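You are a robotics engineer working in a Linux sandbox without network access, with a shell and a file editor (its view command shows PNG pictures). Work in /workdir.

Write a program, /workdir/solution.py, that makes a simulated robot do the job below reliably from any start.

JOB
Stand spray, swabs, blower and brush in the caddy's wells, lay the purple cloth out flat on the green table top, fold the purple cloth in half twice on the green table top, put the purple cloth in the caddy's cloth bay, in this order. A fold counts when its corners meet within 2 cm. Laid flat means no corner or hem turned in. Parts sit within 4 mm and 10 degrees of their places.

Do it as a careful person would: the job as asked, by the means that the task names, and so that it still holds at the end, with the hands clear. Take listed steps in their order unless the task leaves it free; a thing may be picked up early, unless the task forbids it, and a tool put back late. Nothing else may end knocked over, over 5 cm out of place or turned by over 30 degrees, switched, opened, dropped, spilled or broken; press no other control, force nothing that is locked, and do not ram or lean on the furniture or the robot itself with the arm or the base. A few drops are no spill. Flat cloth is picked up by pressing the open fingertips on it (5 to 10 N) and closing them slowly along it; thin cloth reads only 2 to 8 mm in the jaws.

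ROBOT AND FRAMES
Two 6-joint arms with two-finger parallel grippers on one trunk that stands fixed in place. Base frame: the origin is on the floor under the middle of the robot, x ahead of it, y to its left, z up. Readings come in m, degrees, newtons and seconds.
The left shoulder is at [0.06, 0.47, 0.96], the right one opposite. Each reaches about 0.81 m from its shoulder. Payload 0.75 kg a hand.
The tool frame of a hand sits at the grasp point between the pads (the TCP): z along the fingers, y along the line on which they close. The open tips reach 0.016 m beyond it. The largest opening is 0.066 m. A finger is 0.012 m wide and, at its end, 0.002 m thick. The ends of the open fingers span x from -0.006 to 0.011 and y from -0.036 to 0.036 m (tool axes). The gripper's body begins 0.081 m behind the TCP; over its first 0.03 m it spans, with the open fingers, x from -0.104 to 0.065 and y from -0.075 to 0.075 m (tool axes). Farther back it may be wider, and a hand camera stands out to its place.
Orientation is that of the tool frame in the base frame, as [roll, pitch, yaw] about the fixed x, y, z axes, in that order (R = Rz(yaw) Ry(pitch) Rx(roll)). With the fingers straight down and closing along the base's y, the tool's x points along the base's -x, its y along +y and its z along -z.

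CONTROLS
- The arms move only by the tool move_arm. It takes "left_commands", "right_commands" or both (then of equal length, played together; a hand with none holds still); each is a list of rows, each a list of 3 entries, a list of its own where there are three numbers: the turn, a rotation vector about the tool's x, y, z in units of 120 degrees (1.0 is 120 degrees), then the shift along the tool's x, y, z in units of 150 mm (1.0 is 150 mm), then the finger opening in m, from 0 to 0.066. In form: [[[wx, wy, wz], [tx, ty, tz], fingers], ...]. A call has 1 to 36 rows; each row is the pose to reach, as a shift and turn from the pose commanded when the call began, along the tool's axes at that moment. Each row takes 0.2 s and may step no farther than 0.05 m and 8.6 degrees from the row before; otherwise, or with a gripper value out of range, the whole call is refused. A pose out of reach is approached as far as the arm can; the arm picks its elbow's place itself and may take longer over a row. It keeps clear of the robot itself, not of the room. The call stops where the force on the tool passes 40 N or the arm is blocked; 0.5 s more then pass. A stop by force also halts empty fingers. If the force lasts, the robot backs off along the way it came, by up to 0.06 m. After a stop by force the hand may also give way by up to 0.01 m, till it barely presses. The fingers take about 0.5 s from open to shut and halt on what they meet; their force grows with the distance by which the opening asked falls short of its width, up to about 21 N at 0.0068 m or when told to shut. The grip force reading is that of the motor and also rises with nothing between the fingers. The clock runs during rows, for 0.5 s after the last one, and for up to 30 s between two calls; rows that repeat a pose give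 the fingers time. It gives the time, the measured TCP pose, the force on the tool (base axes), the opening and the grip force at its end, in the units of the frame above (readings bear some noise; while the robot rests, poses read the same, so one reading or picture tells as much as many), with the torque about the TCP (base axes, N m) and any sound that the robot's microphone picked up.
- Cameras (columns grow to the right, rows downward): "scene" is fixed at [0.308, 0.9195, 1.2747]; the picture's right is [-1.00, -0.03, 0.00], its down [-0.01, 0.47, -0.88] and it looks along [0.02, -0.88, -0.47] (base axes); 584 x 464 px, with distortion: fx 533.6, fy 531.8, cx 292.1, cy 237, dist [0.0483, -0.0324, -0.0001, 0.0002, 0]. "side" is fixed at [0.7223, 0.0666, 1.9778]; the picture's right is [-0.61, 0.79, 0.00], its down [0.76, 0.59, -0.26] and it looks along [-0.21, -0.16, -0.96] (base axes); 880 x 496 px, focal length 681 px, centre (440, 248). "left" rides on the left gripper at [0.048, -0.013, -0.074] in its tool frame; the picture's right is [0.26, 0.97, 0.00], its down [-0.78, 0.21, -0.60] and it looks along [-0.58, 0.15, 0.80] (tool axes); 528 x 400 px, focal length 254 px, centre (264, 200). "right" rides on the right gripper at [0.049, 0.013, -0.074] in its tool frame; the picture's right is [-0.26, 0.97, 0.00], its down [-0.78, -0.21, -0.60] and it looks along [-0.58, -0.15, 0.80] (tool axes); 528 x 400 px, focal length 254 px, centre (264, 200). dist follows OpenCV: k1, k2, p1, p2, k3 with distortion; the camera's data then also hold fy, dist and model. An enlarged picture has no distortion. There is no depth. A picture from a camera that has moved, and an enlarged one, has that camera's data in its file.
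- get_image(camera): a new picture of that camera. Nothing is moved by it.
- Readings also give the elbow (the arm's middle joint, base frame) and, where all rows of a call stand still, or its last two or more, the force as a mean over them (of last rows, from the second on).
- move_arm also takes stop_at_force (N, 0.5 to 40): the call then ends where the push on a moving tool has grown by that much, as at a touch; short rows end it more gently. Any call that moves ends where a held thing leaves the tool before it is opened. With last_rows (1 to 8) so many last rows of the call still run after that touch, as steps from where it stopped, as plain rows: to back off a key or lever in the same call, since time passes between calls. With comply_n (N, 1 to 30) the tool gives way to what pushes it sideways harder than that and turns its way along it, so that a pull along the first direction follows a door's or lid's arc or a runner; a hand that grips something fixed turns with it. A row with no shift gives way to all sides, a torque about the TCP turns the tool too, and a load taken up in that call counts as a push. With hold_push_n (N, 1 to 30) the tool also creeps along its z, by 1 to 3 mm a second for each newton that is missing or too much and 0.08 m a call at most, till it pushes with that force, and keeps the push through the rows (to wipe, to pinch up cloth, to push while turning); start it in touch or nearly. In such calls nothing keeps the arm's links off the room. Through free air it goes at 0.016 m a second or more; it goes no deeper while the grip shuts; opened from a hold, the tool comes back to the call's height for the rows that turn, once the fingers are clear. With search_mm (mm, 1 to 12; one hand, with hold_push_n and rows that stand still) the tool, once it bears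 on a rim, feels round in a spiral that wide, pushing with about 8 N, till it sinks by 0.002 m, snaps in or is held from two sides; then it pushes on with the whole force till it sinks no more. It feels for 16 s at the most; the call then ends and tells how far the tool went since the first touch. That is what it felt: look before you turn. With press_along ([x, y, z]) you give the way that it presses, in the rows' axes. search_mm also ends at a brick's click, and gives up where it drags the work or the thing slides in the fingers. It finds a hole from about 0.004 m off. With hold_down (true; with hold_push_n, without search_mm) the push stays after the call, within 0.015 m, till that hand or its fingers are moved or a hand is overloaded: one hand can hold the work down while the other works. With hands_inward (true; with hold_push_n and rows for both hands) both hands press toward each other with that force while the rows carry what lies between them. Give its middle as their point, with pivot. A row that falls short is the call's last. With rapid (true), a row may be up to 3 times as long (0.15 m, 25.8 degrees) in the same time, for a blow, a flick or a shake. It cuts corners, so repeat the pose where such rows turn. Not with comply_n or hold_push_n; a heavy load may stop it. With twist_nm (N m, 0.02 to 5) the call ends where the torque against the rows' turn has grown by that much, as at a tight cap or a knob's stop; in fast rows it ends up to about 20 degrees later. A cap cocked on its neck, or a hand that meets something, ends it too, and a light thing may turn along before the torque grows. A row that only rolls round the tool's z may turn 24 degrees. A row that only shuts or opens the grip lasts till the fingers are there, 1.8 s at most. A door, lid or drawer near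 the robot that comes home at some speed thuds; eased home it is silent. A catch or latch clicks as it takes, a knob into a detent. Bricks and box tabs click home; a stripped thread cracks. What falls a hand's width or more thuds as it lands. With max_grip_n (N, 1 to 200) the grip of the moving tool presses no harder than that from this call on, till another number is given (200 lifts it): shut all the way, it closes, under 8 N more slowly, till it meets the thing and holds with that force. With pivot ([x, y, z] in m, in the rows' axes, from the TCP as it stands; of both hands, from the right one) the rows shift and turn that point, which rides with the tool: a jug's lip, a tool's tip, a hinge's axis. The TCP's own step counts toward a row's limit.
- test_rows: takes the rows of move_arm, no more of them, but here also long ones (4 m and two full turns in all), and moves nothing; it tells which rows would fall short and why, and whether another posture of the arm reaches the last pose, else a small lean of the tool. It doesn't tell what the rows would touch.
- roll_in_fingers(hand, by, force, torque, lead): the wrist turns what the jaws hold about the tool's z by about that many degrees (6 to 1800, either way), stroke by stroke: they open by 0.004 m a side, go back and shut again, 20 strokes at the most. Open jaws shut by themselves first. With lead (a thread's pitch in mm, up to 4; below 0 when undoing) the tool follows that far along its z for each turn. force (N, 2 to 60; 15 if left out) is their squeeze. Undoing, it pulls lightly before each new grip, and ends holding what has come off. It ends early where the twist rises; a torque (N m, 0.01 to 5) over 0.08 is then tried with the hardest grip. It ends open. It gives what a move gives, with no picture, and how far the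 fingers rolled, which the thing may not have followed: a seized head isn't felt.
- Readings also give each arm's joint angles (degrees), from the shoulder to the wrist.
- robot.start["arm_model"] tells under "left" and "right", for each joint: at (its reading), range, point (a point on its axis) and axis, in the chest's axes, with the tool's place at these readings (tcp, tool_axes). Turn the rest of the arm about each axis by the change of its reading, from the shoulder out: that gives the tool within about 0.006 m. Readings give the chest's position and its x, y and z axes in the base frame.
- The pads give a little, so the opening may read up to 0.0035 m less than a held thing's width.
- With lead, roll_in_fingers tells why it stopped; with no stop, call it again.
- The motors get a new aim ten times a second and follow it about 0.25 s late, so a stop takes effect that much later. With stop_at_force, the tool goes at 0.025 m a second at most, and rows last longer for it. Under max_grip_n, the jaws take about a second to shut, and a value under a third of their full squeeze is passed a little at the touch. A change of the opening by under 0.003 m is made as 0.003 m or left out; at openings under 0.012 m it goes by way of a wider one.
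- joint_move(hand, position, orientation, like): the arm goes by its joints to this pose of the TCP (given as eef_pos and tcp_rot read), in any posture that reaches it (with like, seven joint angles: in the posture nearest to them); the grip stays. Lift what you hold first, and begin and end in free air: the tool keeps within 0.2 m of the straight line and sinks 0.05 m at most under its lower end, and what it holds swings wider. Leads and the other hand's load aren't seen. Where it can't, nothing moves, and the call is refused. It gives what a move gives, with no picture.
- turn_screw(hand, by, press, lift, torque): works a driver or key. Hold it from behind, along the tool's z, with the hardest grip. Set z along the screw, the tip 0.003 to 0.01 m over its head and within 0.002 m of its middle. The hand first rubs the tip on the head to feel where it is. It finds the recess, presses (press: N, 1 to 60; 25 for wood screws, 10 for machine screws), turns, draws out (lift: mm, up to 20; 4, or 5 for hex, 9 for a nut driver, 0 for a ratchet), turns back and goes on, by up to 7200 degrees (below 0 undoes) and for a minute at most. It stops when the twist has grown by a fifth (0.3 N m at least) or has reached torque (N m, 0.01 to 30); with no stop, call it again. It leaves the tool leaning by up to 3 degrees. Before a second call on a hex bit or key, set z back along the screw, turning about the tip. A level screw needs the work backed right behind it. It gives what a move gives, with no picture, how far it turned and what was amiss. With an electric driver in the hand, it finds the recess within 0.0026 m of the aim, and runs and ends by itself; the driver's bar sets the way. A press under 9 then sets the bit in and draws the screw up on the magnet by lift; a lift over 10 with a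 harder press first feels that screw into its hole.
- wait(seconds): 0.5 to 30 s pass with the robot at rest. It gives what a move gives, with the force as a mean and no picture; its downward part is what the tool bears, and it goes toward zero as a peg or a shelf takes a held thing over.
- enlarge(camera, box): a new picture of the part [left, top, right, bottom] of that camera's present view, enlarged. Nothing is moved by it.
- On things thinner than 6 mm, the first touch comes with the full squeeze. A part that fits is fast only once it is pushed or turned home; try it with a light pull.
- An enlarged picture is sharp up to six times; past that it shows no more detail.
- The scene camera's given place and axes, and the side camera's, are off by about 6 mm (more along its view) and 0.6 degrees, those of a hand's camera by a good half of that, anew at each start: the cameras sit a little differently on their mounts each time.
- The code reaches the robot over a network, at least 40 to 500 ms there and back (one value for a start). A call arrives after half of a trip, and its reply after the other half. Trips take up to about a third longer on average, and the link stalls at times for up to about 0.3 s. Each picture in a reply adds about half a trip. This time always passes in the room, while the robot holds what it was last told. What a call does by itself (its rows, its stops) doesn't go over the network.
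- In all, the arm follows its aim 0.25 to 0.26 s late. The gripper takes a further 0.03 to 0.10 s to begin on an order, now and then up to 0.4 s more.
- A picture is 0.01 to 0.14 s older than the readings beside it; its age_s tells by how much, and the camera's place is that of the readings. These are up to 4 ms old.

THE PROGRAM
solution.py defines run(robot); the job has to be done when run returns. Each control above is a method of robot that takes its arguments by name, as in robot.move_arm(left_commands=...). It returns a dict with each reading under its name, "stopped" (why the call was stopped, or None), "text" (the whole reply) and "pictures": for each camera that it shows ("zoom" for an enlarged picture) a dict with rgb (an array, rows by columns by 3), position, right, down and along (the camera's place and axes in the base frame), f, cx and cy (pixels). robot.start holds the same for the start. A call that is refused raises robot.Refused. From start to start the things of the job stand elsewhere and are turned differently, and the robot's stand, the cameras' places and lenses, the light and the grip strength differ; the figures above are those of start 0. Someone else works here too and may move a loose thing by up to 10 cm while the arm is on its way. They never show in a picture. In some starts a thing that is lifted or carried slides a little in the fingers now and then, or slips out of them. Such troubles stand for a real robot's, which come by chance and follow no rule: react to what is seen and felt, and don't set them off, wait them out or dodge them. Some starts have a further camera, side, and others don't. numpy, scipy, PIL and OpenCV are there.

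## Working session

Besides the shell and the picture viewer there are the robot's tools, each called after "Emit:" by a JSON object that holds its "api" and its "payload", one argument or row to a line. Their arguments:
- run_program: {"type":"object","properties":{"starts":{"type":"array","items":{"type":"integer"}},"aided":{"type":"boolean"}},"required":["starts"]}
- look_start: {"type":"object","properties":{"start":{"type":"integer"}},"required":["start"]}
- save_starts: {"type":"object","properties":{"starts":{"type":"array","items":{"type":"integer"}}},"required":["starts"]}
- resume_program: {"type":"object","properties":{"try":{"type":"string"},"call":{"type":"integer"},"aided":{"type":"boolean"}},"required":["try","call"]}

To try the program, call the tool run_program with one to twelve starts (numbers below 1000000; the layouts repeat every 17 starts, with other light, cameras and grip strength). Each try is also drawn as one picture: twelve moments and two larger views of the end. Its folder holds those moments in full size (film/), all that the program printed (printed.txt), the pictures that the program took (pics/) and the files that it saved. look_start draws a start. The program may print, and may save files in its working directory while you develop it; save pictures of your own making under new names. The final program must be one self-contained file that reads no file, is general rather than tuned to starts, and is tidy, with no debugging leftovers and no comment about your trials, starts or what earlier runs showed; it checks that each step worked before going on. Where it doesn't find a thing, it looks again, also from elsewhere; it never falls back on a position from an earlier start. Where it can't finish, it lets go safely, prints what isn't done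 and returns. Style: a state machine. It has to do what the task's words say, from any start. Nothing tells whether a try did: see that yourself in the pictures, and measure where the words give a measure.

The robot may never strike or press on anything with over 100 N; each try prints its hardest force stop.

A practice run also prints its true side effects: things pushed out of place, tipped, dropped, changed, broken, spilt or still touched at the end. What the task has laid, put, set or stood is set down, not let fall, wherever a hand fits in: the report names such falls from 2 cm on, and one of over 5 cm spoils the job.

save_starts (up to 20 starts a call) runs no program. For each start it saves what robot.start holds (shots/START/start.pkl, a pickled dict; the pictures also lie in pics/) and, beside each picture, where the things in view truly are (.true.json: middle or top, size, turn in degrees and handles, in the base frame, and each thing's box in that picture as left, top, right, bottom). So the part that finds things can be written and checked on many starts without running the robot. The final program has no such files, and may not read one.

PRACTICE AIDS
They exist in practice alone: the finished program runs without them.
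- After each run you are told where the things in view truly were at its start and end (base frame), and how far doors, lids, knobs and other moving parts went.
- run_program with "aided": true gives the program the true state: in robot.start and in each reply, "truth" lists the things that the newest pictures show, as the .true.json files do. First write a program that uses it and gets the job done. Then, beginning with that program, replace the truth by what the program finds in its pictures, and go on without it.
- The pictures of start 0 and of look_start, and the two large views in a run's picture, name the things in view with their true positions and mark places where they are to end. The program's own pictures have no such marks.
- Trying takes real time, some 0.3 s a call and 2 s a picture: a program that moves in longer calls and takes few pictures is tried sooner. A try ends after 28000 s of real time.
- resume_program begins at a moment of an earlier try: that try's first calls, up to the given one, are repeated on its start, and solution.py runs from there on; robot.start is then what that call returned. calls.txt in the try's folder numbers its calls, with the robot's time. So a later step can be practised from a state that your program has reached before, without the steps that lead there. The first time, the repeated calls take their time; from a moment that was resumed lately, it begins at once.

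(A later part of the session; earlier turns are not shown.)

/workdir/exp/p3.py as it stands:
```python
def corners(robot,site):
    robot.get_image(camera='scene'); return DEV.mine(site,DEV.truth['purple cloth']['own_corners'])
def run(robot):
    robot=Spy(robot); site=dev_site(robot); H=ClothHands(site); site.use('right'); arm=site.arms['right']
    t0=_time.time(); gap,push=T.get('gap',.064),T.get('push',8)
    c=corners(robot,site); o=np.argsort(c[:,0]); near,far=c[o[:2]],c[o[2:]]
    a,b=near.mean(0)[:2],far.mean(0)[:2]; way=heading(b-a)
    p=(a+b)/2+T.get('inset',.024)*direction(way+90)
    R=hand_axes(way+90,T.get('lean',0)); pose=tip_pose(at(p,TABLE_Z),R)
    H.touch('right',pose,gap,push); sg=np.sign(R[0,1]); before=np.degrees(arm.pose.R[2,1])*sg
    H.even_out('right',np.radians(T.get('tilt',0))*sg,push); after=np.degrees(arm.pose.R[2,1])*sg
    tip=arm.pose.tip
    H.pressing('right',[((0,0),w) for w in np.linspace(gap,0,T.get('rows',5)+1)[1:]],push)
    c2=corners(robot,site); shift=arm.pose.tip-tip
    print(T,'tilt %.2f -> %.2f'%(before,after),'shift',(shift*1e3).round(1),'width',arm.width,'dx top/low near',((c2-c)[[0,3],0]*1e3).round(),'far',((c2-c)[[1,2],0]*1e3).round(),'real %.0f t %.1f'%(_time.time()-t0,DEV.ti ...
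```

```bash
cd /workdir; cat src/h_fold.py src/z_job.py src/dev.py
```

```text
# ------------------------------------------------------------------ folding the cloth

class Folder:
    """Folds the cloth: lifts it by its middle line, so that the halves hang alike, and draws it onto the table."""

    OUTSIDE = 0.008     # how far beyond an edge the outer fingertip starts
    AROUND = 0.034      # the opening with which an edge is taken
    HIGH = 0.17         # how high the hands hold a hanging half
    DESCENT = ((0.18, 0.16), (0.15, 0.125), (0.1, 0.08), (0.04, 0.035), (0.0, 0.014))   # way left, and height

    def __init__(self, spreader):
        self.spreader, self.hands, self.site, self.arms = spreader, spreader.hands, spreader.site, spreader.arms

    # ---- where to take hold

    def grips(self, places, gap, turning=0, tilt=0):
        """For each hand a pose on the table, with the jaws across the line between the places; or None."""
        line, choices = heading(places[1] - places[0]), []
        for hand, place in zip(HANDS, places):
            wrists = {yaw: wrap(yaw - self.arms[hand].bearing(place)) for yaw in (line, line + 180)}
            options = [((wrist / 300) ** 2 + (lean / 60) ** 2, turn(at(np.radians(tilt) * direction(line), 0)) @ hand_axes(yaw, lean))
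                       for yaw, wrist in wrists.items() if max(abs(wrist), abs(wrist + turning)) < 145
                       for lean in self.hands.LEANS]
            choices.append([(cost, tip_pose(at(place, TABLE_Z), R)) for cost, R in options
                            if self.hands.can_press(hand, [place], R, gap)])
            if not choices[-1]:
                return None
        pairs = sorted(itertools.product(*choices), key=lambda pair: pair[0][0] + pair[1][0])
        return next(((a, b) for (_, a), (_, b) in pairs if self.hands.apart(a, b.shifted(0.02 * UP))), None)

    @staticmethod
    def across(sheet, side, insets):
        """Two places on the line from the middle of a side to the middle of the opposite one."""
        a, b = sheet.on_side(side), sheet.on_side(side + 2)
        return np.array([a + insets[0] * unit(b - a), b + insets[1] * unit(a - b)])

    def first_grips(self, sheet, shift=0):
        for side in sheet.side_facing(direction(100)), sheet.side_facing(direction(190)):
            places = self.across(sheet, side, (0.016, 0.016)) + shift
            poses = self.grips(places, self.hands.GAP, wrap(-heading(places[1] - places[0])))
            if poses:
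                return poses
        return None

    def around(self, hand, point, inward, layers):
        """Poses with one fingertip on the table beyond a point of an edge, and the other on the layers."""
        place = point + (self.AROUND / 2 - self.OUTSIDE) * inward
        tilt = turn(0.0008 * layers / self.AROUND * np.cross(at(inward, 0), UP))
        yaws = sorted((abs(wrap(yaw - self.arms[hand].bearing(place))), yaw) for yaw in heading(inward) + np.array([90, -90]))
        for (wrist, yaw), lean in itertools.product(yaws, self.hands.LEANS):
            R = tilt @ hand_axes(yaw, lean)
            if wrist < 145 and self.hands.can_press(hand, [place], R, self.AROUND):
                yield tip_pose(at(place, TABLE_Z), R)

    def second_grips(self, sheet, shift=0):
        side = sheet.side_facing(direction(90))
        a, b = sheet.on_side(side) + shift, sheet.on_side(side + 2) + shift
        poses = next(self.around("left", a, unit(b - a), 2), None), next(self.around("right", b, unit(a - b), 2), None)
        return poses if all(poses) else None

    def last_grips(self, sheet, shift=0):
        """Around the far edge, the closed one."""
        side = sheet.side_facing(direction(0))
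        a, b = sheet.on_side(side, 0.85) + shift, sheet.on_side(side, 0.15) + shift
        choices = [list(self.around(hand, point, direction(heading(b - a) - 90), 4)) for hand, point in zip(HANDS, (a, b))]
        pairs = sorted(itertools.product(*choices), key=lambda pair: max(pose.R[2, 2] for pose in pair))
        return next((pair for pair in pairs if self.hands.apart(*pair)), None)

    def slide_for(self, sheet, grips):
        """The slide that brings the grips within reach; it takes the cloth over the table's edge only if it must."""
        spreader = self.spreader
        for overhang, gap in itertools.product((-0.01, 0.01, 0.025, 0.045), (0.026, 0.016, 0.04)):
            x = max(spreader.edge - overhang, Site.STAND_X + 0.03) - sheet.outline[:, 0].min()
            beside = sheet.outline[:, 0] + x > self.site.caddy.pose.p[0] - Caddy.HALF[0] - 0.015
            by = np.array([x, spreader.wall - gap - sheet.outline[beside, 1].max()])
            if all(grips(sheet, by + slack) for slack in ((0, 0), (0.004, -0.004), (0, 0.003))):
                return by
        raise Trouble("the hands cannot both get to the cloth")

    def within_reach(self, sheet, grips):
        """The poses in which to take hold, after sliding the cloth nearer if need be."""
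        for _ in range(3):
            poses = grips(sheet)
            if poses:
                return poses
            by = self.slide_for(sheet, grips)
            ahead = min(0.4 * ((sheet.outline - sheet.middle) @ unit(by)).max(), 0.06)
            self.hands.drag(sheet.middle + ahead * unit(by), by)
            sheet = sheet.moved_onto(self.hands.scan(flat=True), by, self.spreader.edge)
            DEV.show("   nearer", by, "misfit %.4f" % sheet.misfit)  # DEV
            if sheet.misfit > 0.008:
                break
        raise Trouble("the cloth could not be slid within reach")

    # ---- drawing it down

    def carry(self, marks, most=45):
        """Takes what both hands hold through marks of (the left hand's place, the heading of their line, height)."""
        a, b = (self.arms[hand].pose.tip[:2] for hand in HANDS)
        axes, span = [steeper(self.arms[hand].pose.R, most) for hand in HANDS], norm(b - a) + 0.004
        marks = [(a, heading(b - a), 0.08), (a, heading(b - a), self.HIGH)] + marks
        way = [self.hands.both_aloft([at(place + aside * direction(line), TABLE_Z + height) for aside in (0, span)],
                                     [spin(line - heading(b - a)) @ R for R in axes]) for place, line, height in marks]
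        DEV.way(self, way)  # DEV
        self.hands.together(way[:2])
        DEV.snap("up", "scene"); DEV.show("   widths", [a.width for a in self.arms.values()])  # DEV
        self.hands.together(way[2:3], rest=8)
        self.hands.together(way[3:])
        DEV.snap("down")  # DEV
        self.hands.release(*HANDS)

    def over_edge(self, y):
        """Marks that let the folded cloth hang before the table and start to draw it over the near edge."""
        edge, brink = self.spreader.edge, self.spreader.brink
        if brink < edge:
            way = ((brink, self.HIGH), (brink, 0.07), (edge + 0.02, 0.05), (edge + 0.07, 0.045))
        else:
            way = ((brink, self.HIGH), (brink, 0.15), (brink + 0.03, 0.11), (brink + 0.075, 0.07))
        return [(np.array([x, y]), -90, height) for x, height in way]

    # ---- the steps

    def fold_once(self, sheet):
        """Leaves a strip that runs away from the robot, its closed edge toward the caddy."""
        hands, poses = self.hands, self.within_reach(sheet, self.first_grips)
        along = unit(poses[1].tip - poses[0].tip)[:2]
        hands.make_way()
        for hand, pose, inward in zip(HANDS, poses, (along, -along)):
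            hands.pinch(hand, pose, inward)
        a, b = (self.arms[hand].pose.tip[:2] for hand in HANDS)
        goal = np.array([max(self.spreader.edge, Site.STAND_X + 0.07) + 0.03, self.spreader.lane])
        start, line = goal - (0, self.DESCENT[0][0]), heading(b - a)
        self.carry([(a + share * (start - a), line * (1 - share), self.HIGH) for share in (0.25, 0.5, 0.75, 1)]
                   + [(goal - (0, left), 0, height) for left, height in self.DESCENT], most=10)
        hands.middle = goal + (0.14, -0.06)

    def fold_again(self, sheet):
        """Leaves a square by the near edge, its newly closed edge on the far side."""
        hands, (left, right) = self.hands, self.within_reach(sheet, self.second_grips)
        along = unit(right.tip - left.tip)[:2]
        hands.make_way()
        hands.take_edge("left", left, along, self.AROUND)
        tip, aside = self.arms["left"].pose.tip, at(np.radians(30) * direction(heading(along) - 90), 0)
        self.site.move("left", hands.aloft("left", tip, turn(aside) @ left.R))
        hands.take_edge("right", right, -along, self.AROUND)
        lane = self.spreader.lane
        marks = self.over_edge(lane)
        end = marks[-1][0] + (0.07 if self.spreader.brink < self.spreader.edge else 0.11, 0)
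        self.carry(marks + [(end - (0.03, 0), -90, 0.03), (end, -90, 0.014)])
        hands.middle = end - (0.05, 0.055)

    def stow(self, sheet):
        """Takes the folded cloth by its closed edge and draws it over the caddy's rim into the bay."""
        hands, poses = self.hands, self.within_reach(sheet, self.last_grips)
        self.site.use("right")
        for hand, pose in zip(HANDS[::-1], poses[::-1]):
            hands.take_edge(hand, pose, pose.R[:2, 1] * np.sign(pose.R[:2, 1] @ (sheet.middle - pose.tip[:2])), self.AROUND)
        caddy, aside = self.site.caddy, Caddy.BAY[1] + hands.span() / 2
        way = [(caddy.pose.point([x, aside, 0])[:2], np.degrees(caddy.place[2]) - 90, height)
               for x, height in ((-0.095, 0.06), (-0.02, 0.05), (0.03, 0.035), (0.052, 0.024))]
        self.carry(self.over_edge(way[0][0][1])[:-1] + way, most=10)
        hands.middle = caddy.pose.point([*Caddy.BAY, 0])[:2]
# ------------------------------------------------------------------ the job

class Job:
    """The state machine. Each state is a method that returns the next state, or None at the end."""

    def __init__(self, robot):
        self.site = Site(Rig(robot))
        self.stocker = Stocker(self.site)
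        self.hands = ClothHands(self.site)
        self.spreader = Spreader(self.hands)
        self.folder = Folder(self.spreader)
        self.name = self.near = None    # the thing that is being put away, and where it was last
        self.cloth = self.sheet = None  # the cloth as it was last seen
        self.folds = 0                  # how many folds were begun since it lay flat
        self.stowed = False
        self.visits = collections.Counter()

    def count(self, what, limit):
        """Gives up when the same thing has been tried too often."""
        self.visits[what] += 1
        if self.visits[what] > limit:
            raise GiveUp(f"too many tries to {what}")

    def run(self, state):
        while state:
            DEV.state(self, state)  # DEV
            try:
                state = state()
            except Trouble as trouble:
                print("trouble:", trouble)
                state = self.recover

    def survey(self):
        self.site.survey()
        self.stocker.take_stock()
        return self.next_thing

    def next_thing(self):
        self.name = next((name for name in SHAPES if name not in self.stocker.seated), None)
        if self.name is None:
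            return self.check_bay if self.stowed else self.inspect
        self.near = None
        return self.pick if self.name in self.site.things else self.seek

    def seek(self):
        self.count(f"find the {self.name}", 8)
        self.stocker.seek(self.name, self.near)
        return self.pick

    def pick(self):
        self.count(f"pick up the {self.name}", 9)
        thing = self.site.things[self.name]
        self.near = thing.along(0.04)
        hand, grasp = self.stocker.plan_pick(thing)
        DEV.show("   grasp", hand, "yaw %.0f lean %.0f" % (lean_and_yaw(grasp.R)[1], np.degrees(norm(lean_and_yaw(grasp.R)[0]))))  # DEV
        return self.seat if self.stocker.pick(hand, self.name, grasp) else self.seek

    def seat(self):
        stocker = self.stocker
        for _ in range(2):
            goal = stocker.fit_to_seat(stocker.hand, stocker.held)
            if goal is None:
                break
            stocker.carry(goal)
            if stocker.seat():
                stocker.let_go()
                return self.check_seat
        return self.set_aside

    def check_seat(self):
        stocker, well = self.stocker, self.site.caddy.well(self.name)
        if stocker.is_seated(self.name, self.site.look("left")) or stocker.is_seated(self.name, stocker.glance(well)):
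            stocker.seated.append(self.name)
            return self.next_thing
        self.near = well
        return self.seek

    def set_aside(self):
        """Puts the held thing down where it can be taken with a better grasp."""
        stocker = self.stocker
        near = self.site.arms[stocker.hand].pose.p
        goal = (stocker.fit_to_stand(stocker.hand, stocker.held, near)
                or stocker.fit_to_lay(stocker.hand, stocker.held, near))
        if goal is None:
            raise GiveUp(f"there is no place to put the {self.name} down")
        self.near = goal.p
        stocker.set_down(goal)
        return self.seek

    def recover(self):
        """After a stop or a loss: goes on from what the hand now holds."""
        self.count("recover", 25)
        stocker = self.stocker
        if self.site.table is None:
            return self.survey
        if self.name is None:
            self.spreader.put_down()
            return self.inspect
        if stocker.hand and self.site.arms[stocker.hand].width > 0.003:
            stocker.feel_and_see()
            stocker.lift(0.06)
            return self.seat
        if stocker.hand:
            self.near = self.site.arms[stocker.hand].pose.p
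            stocker.hand = stocker.held = None
        for hand, arm in self.site.arms.items():
            if arm.pose.tip[2] < Site.SAFE_Z - 0.02:
                self.site.rig.go(hand, arm.drawn_in(stocker.backed_off(self.site.rig.aimed(hand), 0.12)), step=0.025)
        thing = self.site.things.get(self.name)
        if thing and norm((thing.foot - self.site.caddy.well(self.name))[:2]) < 0.01:
            return self.check_seat
        return self.seek

    def inspect(self):
        """Looks at the cloth, and goes on from the shape that it has."""
        self.count("get the cloth into shape", 45)
        self.cloth = self.hands.scan(flat=self.folds > 0)
        self.sheet = Sheet(self.cloth)
        DEV.sheet(self.site, self.sheet)  # DEV
        while self.folds and not self.sheet.folded(self.folds):
            self.folds -= 1
        if self.folds:
            return self.fold if self.folds == 1 else self.stow
        if self.spreader.rough_corners(self.sheet):
            return self.smooth
        return self.fold if self.sheet.flat else self.spread

    def spread(self):
        self.spreader.open_out(self.cloth)
        return self.inspect

    def smooth(self):
        self.spreader.smooth(self.cloth, self.sheet)
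        return self.inspect

    def fold(self):
        self.folds += 1
        (self.folder.fold_once if self.folds == 1 else self.folder.fold_again)(self.sheet)
        return self.inspect

    def stow(self):
        self.folder.stow(self.sheet)
        return self.check_bay

    def check_bay(self):
        self.cloth = self.hands.scan(flat=True, hand="left", z=CLOTH_Z + Caddy.FLOOR_Z)
        self.sheet = Sheet(self.cloth)
        DEV.sheet(self.site, self.sheet)  # DEV
        local = self.site.caddy.pose.local(np.c_[self.cloth.outline, np.zeros(len(self.cloth.outline))])[:, :2] - Caddy.BAY
        DEV.show("   in bay", local.min(0), local.max(0))  # DEV
        self.stowed = True
        return self.finish

    def finish(self):
        for hand in HANDS:
            self.site.park(hand)
        return None
import time as _time, builtins as _bi, traceback as _tb
class TimeUp(BaseException): pass
import pickle as _pickle, base64 as _b64, zlib as _zlib
np.set_printoptions(precision=4, suppress=True, linewidth=220)
class _Dev:
    def __init__(s): s.calls=0; s.time=0; s.truth={}; s.n=0; s.log=[]; s.t=0
    def attach(s, robot):
        s.robot=robot; s.fixed=None
        for t in robot.start.get('truth',[]): s.truth[t['name']]=t
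    def show(s,*a): print(*a, flush=True)
    def snap(s, tag, cam='side', centre=None, half=0.33):
        p=s.fixed.get(cam)
        if p is None: return
        v=View(dict(p,rgb=np.zeros((1,1,3),'u1'))); H,W=p['shape']
        c=np.array(centre if centre is not None else s.centre)
        q=v.project(np.array([c+[a*half*.75,b*half*.75,z] for a in(-1,1) for b in(-1,1) for z in ((0,) if cam=='side' else (0,.3))]))
        lo=np.clip(q.min(0),0,[W,H]); hi=np.clip(q.max(0),0,[W,H])
        r=s.robot.enlarge(camera=cam,box=[int(lo[0]),int(lo[1]),int(hi[0]),int(hi[1])])
        for t in r.get('truth',[]): s.truth[t['name']]=t
        z=View(r['pictures']['zoom']); im=z.rgb
        if cam=='side':
            g=np.linspace(half,-half,440); im=z.sample(im,np.stack(np.broadcast_arrays(c[0]+g[:,None],c[1]+g[None],.745),-1))
        else: im=cv2.resize(im,(556,440))
        s.save(tag,im)
        t=s.truth.get('purple cloth')
        if t and 'truth' in r: print('  snap',s.n-1,tag,np.array(t['own_corners']).tolist(),t['lies_open'],t['top_z'],{k:v for k,v in t.items() if k not in('name','centre','corners','top_z','own_corners','lies_open','box')})
    def save(s,tag,im):
        cv2.imwrite('d%03d_%s.png'%(s.n,tag),np.clip(im,0,255).astype('u1')[...,::-1] if im.ndim==3 else np.clip(im,0,255).astype('u1')); s.n+=1
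    def view(s,tag,v,**extra):
        d=dict(png=cv2.imencode('.png',v.rgb)[1],p=v.pose.p,R=v.pose.R,f=v.f,centre=v.centre,hidden=np.packbits(v.hidden),truth=dict(s.truth),**extra)
        if hasattr(v,'hand'): d.update(hp=v.hand.p,hR=v.hand.R,q=v.q,width=v.width,arm=v.arm.name,rp=v.read.p,rR=v.read.R,balance=getattr(v,'balance',None))
        s.t+=1; s.keep('v%03d_%s'%(s.t,tag),d)
    def keep(s,name,obj):
        open(name+'.pkl','wb').write(_pickle.dumps(obj))
DEV=_Dev()
def dev_state(site):
    st=site.rig.robot.start if not hasattr(site,'start0') else site.start0
    st0={k:v for k,v in st.items() if k not in('pictures','text')}; st0['pictures']={c:dict({k:v for k,v in p.items() if k!='rgb'},shape=p['rgb'].shape[:2] if 'shape' not in p else p['shape'],rgb=np.zeros((1,1,3),'u1')) for c,p in st['pictures'].items()}
    return dict(start=st0,errors={h:a.errors for h,a in site.arms.items()},caddy=site.caddy.place,table=(site.table.low,site.table.high),fingers={h:np.packbits(m) for h,m in site.fingers.items()},balance=site.balance)
def dev_site(robot):
    """A surveyed Site: from the embedded state when resuming, else by surveying."""
    DEV.attach(robot)
    if STATE is None or robot.start.get('time_s',1)==0:
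        DEV.fixed={c:dict({k:v for k,v in p.items() if k!='rgb'},shape=p['rgb'].shape[:2]) for c,p in robot.start['pictures'].items()}
        site=Site(Rig(robot)); site.survey(); DEV.keep('state',dev_state(site))
    else:
        here=np.array(robot.get_image(camera='scene')['pictures']['scene']['position']); now=robot.start
        S=min(_pickle.loads(_zlib.decompress(_b64.b64decode(STATE))),key=lambda S:norm(S['start']['pictures']['scene']['position']-here))
        for h in HANDS: S['start']['pictures'][h]['rgb']=np.zeros((400,528,3),'u1')
        class _R: start=S['start']
        rig=Rig(_R); rig.robot=robot
        if 'left_eef_pos' not in now: now=robot.wait(seconds=.5)
        rig.note(now); site=Site(rig); site.start0=S['start']; DEV.fixed=S['start']['pictures']
        for h,a in rig.arms.items():
            a.errors=S['errors'][h]; a.aim=a.read; a.opening=OPEN if a.width>.06 else (0.0 if now[h+'_finger_force']>3 or a.width<.008 else a.width)
            site.fingers[h]=np.unpackbits(S['fingers'][h])[:400*528].reshape(400,528)>0
        site.balance=S.get('balance',site.balance); site.caddy=Caddy(*S['caddy']); site.table=Table.__new__(Table); site.table.low,site.table.high=S['table']; DEV.keep('state',S)
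    DEV.centre=np.array([(site.table.low[0]+site.table.high[0])/2-.03,site.caddy.pose.p[1]-.44,.74])
    return site
def load_view(path):
    d=_pickle.load(open(path,'rb')); v=View.__new__(View); v.rgb=cv2.imdecode(d['png'],1); v.pose=Pose(d['p'],d['R']); v.f=d['f']; v.centre=d['centre']
    H,W=v.rgb.shape[:2]; v.hidden=np.unpackbits(d['hidden'])[:H*W].reshape(H,W)>0; v.d=d
    v.balance=d.get('balance'); v.balance=np.ones(3,'f') if v.balance is None else v.balance; v.paints=None
    if 'hp' in d: v.hand=Pose(d['hp'],d['hR']); v.q=d['q']; v.width=d['width']; v.read=Pose(d['rp'],d['rR'])
    return v
def dev_foot(tag,fp,site=None,marks=(),size=440):
    im=np.clip(np.where(fp.seen[0][...,None],fp.pictures[0],np.where(fp.seen[-1][...,None],fp.pictures[-1],fp.pictures[len(fp.pictures)//2]))*1.25,0,255).astype('u1').copy()
    px=lambda p:tuple(np.round((np.asarray(p)[:2]-fp.origin)/fp.cell).astype(int))
    if fp.found:
        for p,b in list(zip(fp.outline,fp.blur))[::2]: cv2.circle(im,px(p),1,(255,255,255) if b<.003 else (255,128,0) if b<.006 else (255,0,0),-1)
    if site is not None and 'purple cloth' in DEV.truth:
        for p in DEV.mine(site,DEV.truth['purple cloth']['own_corners']): cv2.circle(im,px(p),5,(255,255,0),1)
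    for a,b in marks: cv2.arrowedLine(im,px(a),px(b),(0,255,255),2,tipLength=.1)
    im=np.ascontiguousarray(im.transpose(1,0,2)[::-1,::-1]); n=im.shape[0]
    for c in (fp.corners if fp.found else []):
        q=n-1-np.array(px(c.tip))[::-1]; cv2.putText(im,'%d'%(c.quality*100),tuple(int(t) for t in q-[6,4]),0,.5,(255,40,40),2 if c.quality>.2 else 1)
    DEV.save(tag,cv2.resize(im,(size,size),interpolation=cv2.INTER_AREA))
def _mine(site,p):
    if 'yellow cleaning caddy' in DEV.truth: c=DEV.truth['yellow cleaning caddy']['centre']
    else: c=np.round((site.caddy.place[:2]-[0,.04])/.05)*.05+[0,.04]
    return site.caddy.pose.point(np.array(p)-[c[0],c[1],.74])
DEV.mine=_mine; DEV.foot=dev_foot
TN={'spray':'blue spray bottle','swabs':'white swab pot','blower':'red dust blower','brush':'dusting brush'}
class Spy:
    def __init__(s,r): s.r=r; s.start=r.start; s.Refused=r.Refused; s.n=0
    def __getattr__(s,n):
        f=getattr(s.r,n)
        def g(**k):
            if _time.time()>getattr(DEV,'deadline',1e18): raise TimeUp()
            o=f(**k); s.n+=1; DEV.calls=s.n
            if isinstance(o,dict):
                for t in o.get('truth',[]) or []: DEV.truth[t['name']]=t
                DEV.time=o.get('time_s',getattr(DEV,'time',0))
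                snd=[l for l in o.get('text','').splitlines() if 'sound' in l or 'heard' in l]
                if o.get('stopped') or snd: print('   !!',n,str(o.get('stopped'))[:110],snd)
            return o
        return g
def _things(site,names):
    o=[]
    for n in names:
        t=DEV.truth.get(TN[n]); th=site.things[n]
        o.append('%s %.2f %s'%(n,th.fit,((th.along(th.shape.height/2)-DEV.mine(site,t['centre']))*1e3).round().astype(int) if t else th.foot.round(3)))
    print('   notice',' | '.join(o))
def _offset(n):
    t=DEV.truth.get(TN[n]); c=DEV.truth.get('yellow cleaning caddy')
    if not t or not c: return ''
    w=Caddy(*c['centre'][:2],np.radians(c['yaw']+90)).well(n)
    return 'true %s %s'%(((np.array(t['centre'])-[0,0,SHAPES[n].height/2]-w)*1e3).round().astype(int),t['tilt'])
DEV.things=_things; DEV.offset=_offset

def _scanned(site,fp,views,tag='scan'):
    for v in views: DEV.view(tag,v,caddy=site.caddy.place,table=(site.table.low,site.table.high))
    t=DEV.truth.get('purple cloth'); DEV.foot(tag,fp,site)
    if not fp.found: print('   scan: nothing'); return
    print('   %s d%03d area %.2f'%(tag,DEV.n-1,fp.area/CLOTH_SIDE**2),'' if fp.whole else 'PART',*([] if not t else ['open',t['lies_open'],(DEV.mine(site,t['own_corners'])*1e3-[0,0,740]).round().astype(int).tolist()]))
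def _which(site,c):
    t=DEV.truth.get('purple cloth')
    if not t: return 'q%.2f'%c.quality
    d=np.linalg.norm(DEV.mine(site,t['own_corners'])[:,:2]-c.tip,axis=1); return '#%d+%d q%.2f'%(d.argmin(),d.min()*1e3,c.quality)
DEV.scanned=_scanned; DEV.which=_which

def _sheet(site,s):
    t=DEV.truth.get('purple cloth'); r=lambda a:(np.array(a)*1e3).round().astype(int).tolist()
    if s.fill>.85 and s.sides.min()>.12: print('     sheet',r(s.sides),'fill %.2f'%s.fill,'lacks',r(s.lacks),'raised',r(s.raised),'at',r(s.corners[s.corners.sum(1).argmin()]),*([] if not t else ['pairs',sorted(r([norm(np.subtract(a,b)) for a,b in itertools.combinations(t['own_corners'],2)]))]))
def _way(F,way):
    if not getattr(DEV,'ways',0): return
    for pair in way: print('     ',*['%s y%4.0f l%3.0f %s%s'%((p.tip*1e3-[0,0,740]).round().astype(int),lean_and_yaw(p.R)[1],np.degrees(norm(lean_and_yaw(p.R)[0])),'' if F.hands.clear(p,0.) else 'HIT',''if F.site.allows(h,p,opening=0.,margin=1.4) else 'FAR') for h,p in zip(HANDS,pair)],'' if F.hands.apart(*pair) else 'CLASH')
DEV.sheet=_sheet; DEV.way=_way
```

```bash
cd /workdir; cat src/c_survey.py; cat exp/full.py exp/res.py exp/r1.py; cat dev/cl.sh dev/off.py
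```

```text
# ------------------------------------------------------------------ getting to know the place

# points on the outside of a gripper, tool frame
HAND_BODY = np.array([[x, y, z] for x, y, z in
                      [(0.065, 0.0, -0.075), (0.03, 0.075, -0.081), (0.03, -0.075, -0.081), (-0.04, 0.075, -0.081),
                       (-0.04, -0.075, -0.081), (-0.104, 0.03, -0.081), (-0.104, -0.03, -0.081),
                       (-0.14, 0.03, -0.14), (-0.14, -0.03, -0.14), (-0.11, 0.0, -0.2), (0.04, 0.0, -0.14),
                       (0.04, 0.0, -0.2)]])


@functools.lru_cache(64)
def hand_skin(opening):
    """Points all over the fingers and the lower side of a gripper, tool frame."""
    back = np.linspace(0, 0.097, 9)
    fingers = [np.c_[x, side * y, 0.016 - back] for side in (-1, 1)
               for x in (-0.006 - 0.15 * back, 0.011 + 0.15 * back)
               for y in (opening / 2 + 0 * back, opening / 2 + 0.003 + 0.36 * back)]
    rail = [(x, y, -0.081) for x in np.linspace(-0.04, 0.03, 5) for y in np.linspace(-0.075, 0.075, 11)]
    bracket = [(x, y, -0.081) for x in np.linspace(-0.104, -0.055, 4) for y in np.linspace(-0.03, 0.03, 5)]
    camera = [(x, y, -0.068) for x in (0.04, 0.055, 0.068) for y in np.linspace(-0.036, 0.036, 5)]
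    return np.concatenate(fingers + [rail, bracket, camera, HAND_BODY])


class Site:
    """What is known of the place, and the free moves within it."""

    SAFE_Z = TABLE_Z + 0.19
    STAND_X, STAND_Z = 0.18, 0.833      # the front and the top of the plate that the arms stand on

    def __init__(self, rig):
        self.rig, self.arms = rig, rig.arms
        self.caddy = self.table = None
        self.plain = {hand: View(rig.start["pictures"][hand]) for hand in HANDS}
        self.fingers = {}
        self.views = []
        self.things = {}
        self.balance = {hand: np.ones(3, np.float32) for hand in HANDS}

    def look(self, hand, around=None):
        """A picture from the hand, enlarged to the given points if there are any."""
        arm = self.arms[hand]
        box = None
        if around is not None:
            pixels = self.plain[hand].placed(arm.camera(arm.q, arm.read @ arm.mount)).project(around)
            size = np.array(self.plain[hand].rgb.shape[1::-1])
            half = np.clip((np.ptp(pixels, axis=0) / size).max(), 0.2, 1.0) * size / 2
            middle = np.clip((pixels.min(0) + pixels.max(0)) / 2, half, size - half)
            box = np.r_[middle - half, middle + half]
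        view = self.rig.look(hand, box)
        view.balance = self.balance[hand]
        if hand in self.fingers:
            fingers = np.uint8(self.fingers[hand])
            if view.width < OPEN - 0.003:
                cv2.fillConvexPoly(fingers, cv2.convexHull(cv2.findNonZero(fingers)), 1)
            scale = view.f / self.plain[hand].f
            shift = view.centre - scale * self.plain[hand].centre
            view.hidden = cv2.warpAffine(fingers, np.c_[scale * np.eye(2), shift],
                                         view.rgb.shape[1::-1], flags=cv2.INTER_NEAREST) > 0
        return view

    def clear_of_walls(self, pose, gap=0.015):
        body = pose.point(HAND_BODY)
        if self.table is None:
            return body[:, 0].max() < self.caddy.pose.p[0] + 0.22
        return body[:, 0].max() < self.table.high[0] - gap and body[:, 1].min() > self.table.low[1] + gap

    def clear_of_stand(self, pose, opening, gap=0.01):
        body = pose.point(hand_skin(opening))
        return bool(np.all((body[:, 0] > self.STAND_X + gap) | (body[:, 2] > self.STAND_Z + gap)))

    def allows(self, hand, *poses, opening=OPEN, margin=3.0):
        return all(self.clear_of_walls(pose) and self.clear_of_stand(pose, opening)
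                   and self.arms[hand].reaches(pose, margin) for pose in poses)

    def room(self, points, but=None):
        """How far the points keep from the caddy and from the things."""
        local = self.caddy.pose.local(points)
        tray = np.linalg.norm(np.maximum(abs(local) - [*Caddy.HALF, Caddy.INSERT_Z], 0), axis=1).min()
        return min([tray] + [thing.gap(points) for name, thing in self.things.items() if name != but])

    def move(self, hand, *poses, **options):
        stopped = self.rig.go(hand, *poses, **options)
        if stopped:
            raise Trouble(f"the {hand} hand was stopped on its way ({stopped})")
        arm = self.arms[hand]
        if norm(arm.read.p - arm.aim.p) > 0.035:
            arm.aim = arm.read
            raise Trouble(f"the {hand} hand did not get where it was sent")

    def travel(self, hand, pose, opening=None, height=SAFE_Z, step=0.045):
        """Goes to the pose, by way of a safe height."""
        arm, here = self.arms[hand], self.rig.aimed(hand)
        way = []
        if norm(here.tip[:2] - pose.tip[:2]) > 0.03:
            for end in (here, pose):
                if end.tip[2] < height - 0.01:
                    way.append(arm.drawn_in(end.shifted(UP * (height - end.tip[2]))))
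        self.move(hand, *way, pose, opening=opening, step=step)

    def park(self, hand):
        tip = [0.33, 0.44 * np.sign(self.arms[hand].shoulder[1]), TABLE_Z + 0.3]
        if norm(self.arms[hand].pose.tip - tip) > 0.03:
            self.travel(hand, tip_pose(tip, hand_axes(0)), opening=OPEN)

    def use(self, hand):
        """Gets the other hand out of this one's way."""
        self.park("left" if hand == "right" else "right")

    def viewpoint(self, hand, target, yaw, lean, distance):
        """A pose from which the hand's camera shows the target beyond the fingertips."""
        axes = hand_axes(yaw, lean)
        line = unit([-0.3, 0.0, 1.0])
        return Pose(target - axes @ (self.arms[hand].mount.p + distance * line), axes)

    def survey(self):
        """Finds caddy and table, and learns from the caddy how far off the arms' readings are."""
        self.caddy = self.find_caddy()
        sightings, corners = [], {}
        for hand in HANDS:
            self.use(hand)
            views = []
            for pose in self.caddy_viewpoints(hand):
                self.travel(hand, pose)
                views.append(self.look(hand))
            fingers = finger_pixels(views)
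            self.fingers[hand] = ndimage.binary_dilation(fingers, iterations=3)
            corners[hand] = (views[0], finger_corners(self.arms[hand], views[0], fingers))
            green = np.median(np.concatenate([view.rgb[is_green(view.rgb)] for view in views]), axis=0)
            self.balance[hand] = np.float32(TABLE_TINT / green)
            for view in views:
                view.hidden, view.balance = self.fingers[hand], self.balance[hand]
            if hand == "left":
                self.caddy = Caddy.search(views) or self.caddy
            fits = [fit for fit in (self.caddy.align(v, Caddy.WELLS) for v in views) if fit]
            if len(fits) < 4:
                raise Trouble(f"the {hand} camera did not see the caddy well")
            sightings += fits
            self.views += views
        self.caddy = calibrate(self.arms, self.caddy, sightings, corners)
        self.refresh_views()
        fits = [fit for fit in (self.caddy.align(v, Caddy.WELLS, rough=False) for v in self.views) if fit]
        self.caddy = calibrate(self.arms, self.caddy, fits, corners)
        self.refresh_views()
        DEV.show("calib", len(sightings), len(fits), self.caddy.place)  # DEV
        DEV.show("calib miss", np.array([np.median(abs(m(v.placed(v.arm.camera(v.q, v.read)), self.caddy))) for v, m in fits]))  # DEV
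        for tip, yaw in (([0.3, -0.25, 0.36], 10), ([0.3, -0.38, 0.36], -40)):
            self.travel("right", tip_pose(np.add(tip, UP * TABLE_Z), hand_axes(yaw)))
            self.views.append(self.look("right"))
        self.table = Table(self.views, self.caddy)
        [DEV.view("survey", v) for v in self.views]  # DEV
        DEV.show("table", self.table.low, self.table.high)  # DEV

    def refresh_views(self):
        for view in self.views:
            view.pose = view.arm.camera(view.q, view.read)

    def find_caddy(self):
        caddy = Caddy.search(list(self.plain.values()))
        if caddy is None:
            for hand in HANDS:
                self.park(hand)
            height, width = self.rig.start["pictures"]["scene"]["rgb"].shape[:2]
            caddy = Caddy.search([self.rig.look("scene", (0, 0, width, height))])
        if caddy is None:
            raise Trouble("the caddy was not found")
        return caddy

    def caddy_viewpoints(self, hand):
        """Poses from which the hand sees the caddy, as different from each other as they can be."""
        arm, poses = self.arms[hand], []
        target = self.caddy.pose.p
        for swing in range(-80, 81, 20):
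            for lean in (-15, 0, 15, 30, 45):
                for distance in (0.29, 0.35, 0.42, 0.5):
                    pose = self.viewpoint(hand, target, arm.bearing(target) + swing, lean, distance)
                    if (pose.tip[2] > self.SAFE_Z - 0.02 and pose.p[0] > 0.27 and abs(pose.p[1]) < 0.4
                            and pose.p[1] * np.sign(arm.shoulder[1]) > -0.12 and self.allows(hand, pose)):
                        poses.append(pose)
        if len(poses) < 5:
            raise Trouble(f"the {hand} hand cannot get a view of the caddy")
        angles = np.array([arm.solve(pose) for pose in poses]) * [2, 2, 2, 1.5, 1.5, 0.7]
        chosen = [int(np.argmax(np.linalg.norm(angles - angles.mean(0), axis=1)))]
        while len(chosen) < min(8, len(poses)):
            chosen.append(int(np.linalg.norm(angles[:, None] - angles[chosen], axis=2).min(1).argmax()))
        return [poses[i] for i in sorted(chosen)]
MINUTES=45
def print(*a,**k):
    with open('log.txt','a') as f: _bi.print(*a,file=f)
def dev_job(robot):
    robot=Spy(robot); DEV.attach(robot); DEV.t0=_time.time(); DEV.deadline=DEV.t0+60*MINUTES; DEV.trail=[]
    DEV.fixed={c:dict({k:v for k,v in p.items() if k!='rgb'},shape=p['rgb'].shape[:2]) for c,p in robot.start['pictures'].items()}
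    return robot,Job(robot)
def dev_state_hook(job,state):
    site=job.site
    if site.table is not None:
        DEV.centre=np.array([(site.table.low[0]+site.table.high[0])/2-.03,site.caddy.pose.p[1]-.36,.74])
        if state.__name__=='inspect' and 'inspect' not in DEV.trail: DEV.keep('state',dev_state(site))
    DEV.trail.append(state.__name__)
    print(state.__name__,job.name or '','call',DEV.calls,'t',DEV.time,'real %.1f'%((_time.time()-DEV.t0)/60))
DEV.state=dev_state_hook
def run(robot):
    robot,job=dev_job(robot); end='done'
    try: job.run(job.survey)
    except GiveUp as e: end='GIVEUP %s'%e
    except TimeUp: end='TIMEUP'
    except Exception: end='CRASH'; print(_tb.format_exc())
    cloth=[s for s in DEV.trail if s in('spread','smooth','fold','stow','recover')]
    _bi.print(end,len(job.stocker.seated),' '.join(cloth),'calls',DEV.calls,'real %.0f'%((_time.time()-DEV.t0)/60)); print('END',end)
# resumed job: FOLDS = folds done so far, STEPS = how many states to run
def dev_resume(robot,folds,steps):
    robot=Spy(robot); site=dev_site(robot); DEV.t0=_time.time(); DEV.trail=['inspect']
    job=Job.__new__(Job); Job.__init__.__globals__['Site'],keep=(lambda rig:site),Site
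    Job.__init__.__globals__['Rig'],keep2=(lambda r:None),Rig
    job.__init__(robot); Job.__init__.__globals__['Site']=keep; Job.__init__.__globals__['Rig']=keep2
    for n in SHAPES: site.things[n]=Thing(n,site.caddy.well(n,Caddy.FLOOR_Z)); job.stocker.seated.append(n)
    job.folds=folds; robot.get_image(camera='scene'); job.hands.middle=DEV.mine(site,DEV.truth['purple cloth']['centre'])[:2]
    def hook(job,state):
        DEV.trail.append(state.__name__)
        if len(DEV.trail)>steps+1: raise TimeUp()
        print(state.__name__,'call',DEV.calls,'real %.1f'%((_time.time()-DEV.t0)/60))
    DEV.state=hook
    try: job.run(job.inspect)
    except TimeUp: pass
def run(robot): dev_resume(robot,1,5)
#!/bin/bash
# cloth part of a log, condensed
sed -n '/^inspect/,$p' runs/$1/log.txt | grep -v "^inspect\|  snap\|   pinch .* 0.001[5-9]$" | sed 's/  call / c/; s/ t [0-9.]* real / r/; s/, /,/g' | cut -c1-${2:-190}
"""offline helpers: from off import *; site=off_site('runs/X')"""
import sys,glob,pickle,os
sys.path.insert(0,'/workdir')
src='\n\n'.join(open(f).read() for f in sorted(glob.glob('/workdir/src/[a-z]_*.py')))+'\nSTATE=None\n'+open('/workdir/src/dev.py').read()
open('/tmp/off_src.py','w').write(src)
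exec(compile(src,'/tmp/off_src.py','exec'))
def off_site(path):
    S=pickle.load(open(path if path.endswith('.pkl') else path+'/state.pkl','rb'))
    for h in HANDS: S['start']['pictures'][h]['rgb']=np.zeros((400,528,3),'u1')
    class _R: start=S['start']
    rig=Rig(_R); site=Site(rig)
    for h,a in rig.arms.items():
        a.errors=S['errors'][h]; site.fingers[h]=np.unpackbits(S['fingers'][h])[:400*528].reshape(400,528)>0
    site.balance=S.get('balance',site.balance); site.caddy=Caddy(*S['caddy']); site.table=Table.__new__(Table); site.table.low,site.table.high=S['table']
    return site
def off_foot(files):
    views=[load_view(f) for f in files]
    rough=Footprint(views[:1],[.45,-.2],.42,cell=.003)
    reach=np.linalg.norm(rough.outline-rough.middle,axis=1).max()+.025
    return Footprint(views,rough.middle,reach+.02),views
```

```bash
cd /workdir; grep -n "hands\.\(pressing\|touch\|rise\|unpinch\|slide\|pinch\|even_out\|take_edge\|release\)\|self\.\(pressing\|touch\|rise\|unpinch\|slide\|even_out\)" src/*.py exp/p3.py | cut -c1-170; for s in 3 7 11; do echo == $s; dev/cl.sh 051_start$s 220 | sed -n '/^fold/,$p' | grep -v "pinch\|stretch" | head -30; done; sed -n 1,60p src/b_caddy.py
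```

```text
src/f_cloth.py:175:        self.pressing(hand, [((0, 0), opening)] * 6, push)
src/f_cloth.py:198:            self.touch(hand, pose.shifted(at(deeper * inward, 0)), gap, push)
src/f_cloth.py:199:            self.pressing(hand, [((0, 0), opening) for opening in np.linspace(gap, 0, round(gap / 0.013) + 1)[1:]], push)
src/f_cloth.py:200:            self.rise(hand, 0.04)
src/f_cloth.py:208:        self.touch(hand, pose, gap, 5)
src/f_cloth.py:209:        self.even_out(hand, pose.R[2, 1], 5)
src/f_cloth.py:211:        self.pressing(hand, [(inward * (gap - w) / 2, w) for w in np.r_[np.linspace(gap, 0, 5)[1:], 0, 0]], 5)
src/f_cloth.py:212:        self.rise(hand, 0.03)
src/f_cloth.py:221:        self.pressing(hand, [((0, 0), 0.0)] * 6, 6)
src/f_cloth.py:222:        self.pressing(hand, [(away * w / 2, w) for w in np.minimum(np.arange(0.014, gap + 0.02, 0.01), gap + 0.004)], 6)
src/f_cloth.py:223:        self.rise(hand, 0.07)
src/f_cloth.py:248:                self.pressing(hand, [(rest * (i + 1) / count, arm.opening) for i in range(count)], 3)
src/f_cloth.py:249:        self.rise(hand, 0.06)
src/f_cloth.py:257:                self.touch(found[0], tip_pose(at(start, TABLE_Z), found[1]), self.GAP, 3)
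src/f_cloth.py:258:                self.slide(found[0], share * by)
src/f_cloth.py:271:                self.touch(hand, tip_pose(at(place, TABLE_Z), R), 0.0, 4)
src/f_cloth.py:272:                self.pressing(hand, [(out * w / 2, w) for w in np.r_[np.linspace(0, OPEN, 9)[1:], OPEN]], 4)
src/f_cloth.py:273:                self.rise(hand, 0.06)
src/g_spread.py:62:            options = itertools.islice(self.hands.pinches(hand, corner, way, 45), 24)
src/g_spread.py:96:            hands.pinch(hand, pose, corner.inward)
src/g_spread.py:133:            return hands.release(hand) if overturned else hands.unpinch(hand, (-1, 0))
src/g_spread.py:140:            hands.touch("right", tip_pose(at(middle, TABLE_Z), R), hands.GAP, 3)
src/g_spread.py:143:            hands.slide("right", rest)
src/g_spread.py:202:                hands.release(hand)
src/g_spread.py:208:            hands.release(hand)
src/h_fold.py:86:            by = self.slide_for(sheet, grips)
src/h_fold.py:110:        self.hands.release(*HANDS)
src/h_fold.py:129:            hands.pinch(hand, pose, inward)
src/h_fold.py:142:        hands.take_edge("left", left, along, self.AROUND)
src/h_fold.py:145:        hands.take_edge("right", right, -along, self.AROUND)
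src/h_fold.py:157:            hands.take_edge(hand, pose, pose.R[:2, 1] * np.sign(pose.R[:2, 1] @ (sheet.middle - pose.tip[:2])), self.AROUND)
== 3
fold c326 r28.3
   widths [0.0017,0.0017]
   scan d016 area 0.51  open 0.5 [[623,-144,1],[306,-164,1],[307,-165,2],[616,-158,2]]
     sheet [158,316,153,315] fill 1.01 lacks [8,-2,0,1] raised [1,3,1,2] at [309,-162] pairs [2,16,309,310,317,318]
fold c353 r30.7
   widths [0.008,0.0025]
   scan d019 area 0.29  open 0.28 [[283,-154,4],[305,-163,2],[307,-165,5],[315,-179,2]]
     sheet [158,160,170,183] fill 0.99 lacks [1,2,4,20] raised [3,2,2,2] at [284,-178] pairs [4,16,19,24,26,41]
stow c379 r33.2
   widths [0.0023,0.0087]
check_bay c397 r35.5
   scan d022 area 0.31  open 0.3 [[393,99,35],[405,95,21],[428,62,6],[422,43,6]]
     sheet [167,194,200,150] fill 0.94 lacks [-3,14,38,-2] raised [3,2,3,1] at [379,45] pairs [19,20,43,57,59,69]
   in bay [-0.1001 -0.0863] [0.091  0.1021]
finish c405 r35.8
END done
== 7
fold c260 r20.5
   scan d006 area 0.98  open 0.95 [[280,11,1],[241,-291,1],[543,-342,5],[583,-40,4]]
   nearer [-0.0017 -0.0353] misfit 0.0053
   widths [0.0016,0.0019]
   scan d009 area 0.51  open 0.51 [[257,-161,1],[564,-161,4],[593,-146,4],[280,-183,1]]
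     sheet [148,314,159,331] fill 1.00 lacks [0,0,-1,11] raised [2,4,2,2] at [258,-180] pairs [33,33,284,307,315,336]
fold c300 r25.1
   widths [0.0066,0.0026]
   scan d012 area 0.27  open 0.27 [[242,-169,1],[328,-135,1],[254,-165,1],[258,-185,1]]
     sheet [160,160,156,170] fill 1.00 lacks [4,6,1,16] raised [2,2,10,2] at [241,-185] pairs [13,21,23,80,85,92]
stow c326 r29.5
   widths [0.0021,0.003]
check_bay c344 r32.3
   scan d015 area 0.27  open 0.27 [[369,44,5],[401,38,5],[371,53,6],[389,27,5]]
     sheet [158,165,170,158] fill 0.99 lacks [3,8,15,5] raised [3,7,3,2] at [370,24] pairs [9,16,26,32,33,34]
   in bay [-0.0817 -0.0941] [0.0873 0.0721]
finish c352 r32.5
END done
== 11
fold c219 r16.2
   widths [0.0016,0.0022]
   scan d007 area 0.51  open 0.5 [[304,-166,2],[611,-150,2],[624,-147,1],[306,-163,1]]
     sheet [151,317,156,317] fill 1.01 lacks [2,-2,0,0] raised [1,4,2,1] at [311,-165] pairs [4,13,305,307,318,321]
fold c246 r20.0
   widths [0.0031,0.0033]
   scan d010 area 0.26  open 0.25 [[296,-157,3],[342,-150,1],[294,-155,1],[295,-156,2]]
     sheet [152,156,163,155] fill 1.01 lacks [5,1,3,4] raised [3,1,4,4] at [300,-154] pairs [2,2,3,47,47,48]
stow c272 r25.4
   widths [0.003,0.0029]
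check_bay c289 r29.1
   scan d013 area 0.26  open 0.26 [[433,46,7],[443,48,5],[424,49,5],[423,57,7]]
     sheet [156,151,157,172] fill 1.01 lacks [3,6,3,5] raised [2,3,4,1] at [425,48] pairs [8,10,10,15,19,22]
   in bay [-0.0729 -0.0825] [0.0961 0.0765]
finish c297 r29.3
END done
# ------------------------------------------------------------------ the caddy and the table

TABLE_Z = 0.74
FINGER_CORNERS = np.array([[0.008, -0.0333, 0.016], [0.008, 0.0333, 0.016]])


def rounded_outline(half_x, half_y, radius, step):
    """Points and outward normals of a rectangle with round corners."""
    points, normals = [], []
    for k, corner in enumerate([(1, 1), (-1, 1), (-1, -1), (1, -1)]):
        for angle in (15, 45, 75):
            normals.append(direction(90 * k + angle))
            points.append(np.multiply(corner, [half_x - radius, half_y - radius]) + radius * normals[-1])
    for side in (-1, 1):
        for y in np.arange(radius + 0.002 - half_y, half_y - radius, step):
            points.append([side * half_x, y])
            normals.append([side, 0])
        for x in np.arange(radius + 0.002 - half_x, half_x - radius, step):
            points.append([x, side * half_y])
            normals.append([0, side])
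    return np.array(points), np.array(normals, float)


def top_view(views, masks, xs, ys, z):
    """The mean of the views' masks on a level grid, and how many views see each cell."""
    grid = np.stack(np.broadcast_arrays(xs[None], ys[:, None], z), -1)
    total = seen = 0
    for view, mask in zip(views, masks):
        total = total + view.sample(mask * ~view.hidden, grid)
        seen = seen + view.sample(~view.hidden, grid)
    return total / np.maximum(seen, 0.5), seen


class Caddy:
    """The yellow tray. Its frame lies on the table under its middle, y toward the wells."""

    HALF = (0.105, 0.17)
    RIM_Z, INSERT_Z, FLOOR_Z = 0.026, 0.022, 0.004
    WALL, DIVIDER_Y, FILLET = 0.0042, 0.0425, 0.009
    WELL_Y = 0.1345
    WELLS = {"spray": (0.0759, 0.0181), "swabs": (0.0269, 0.0232),
             "blower": (-0.0289, 0.015), "brush": (-0.0788, 0.012)}
    BAY, BAY_HALF = (0.0, -0.064), 0.101

    def __init__(self, x, y, yaw):
        self.place = np.array([x, y, yaw])
        self.pose = Pose([x, y, TABLE_Z], turn(UP * yaw))

    def well(self, name, z=INSERT_Z):
        return self.pose.point([self.WELLS[name][0], self.WELL_Y, z])

    def gap(self, points):
        """How far the points keep from the tray; the bay is hollow."""
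        local = self.pose.local(points)
        outside = np.linalg.norm(np.maximum(abs(local) - [*self.HALF, self.RIM_Z], 0), axis=1)
        wall = (self.BAY_HALF - abs(local[:, :2] - self.BAY)).min(1)
        inside = np.minimum(local[:, 2] - self.FLOOR_Z, np.hypot(wall, np.maximum(local[:, 2] - self.RIM_Z, 0)))
        return np.where(wall > 0, inside, outside).min()

    @classmethod
```

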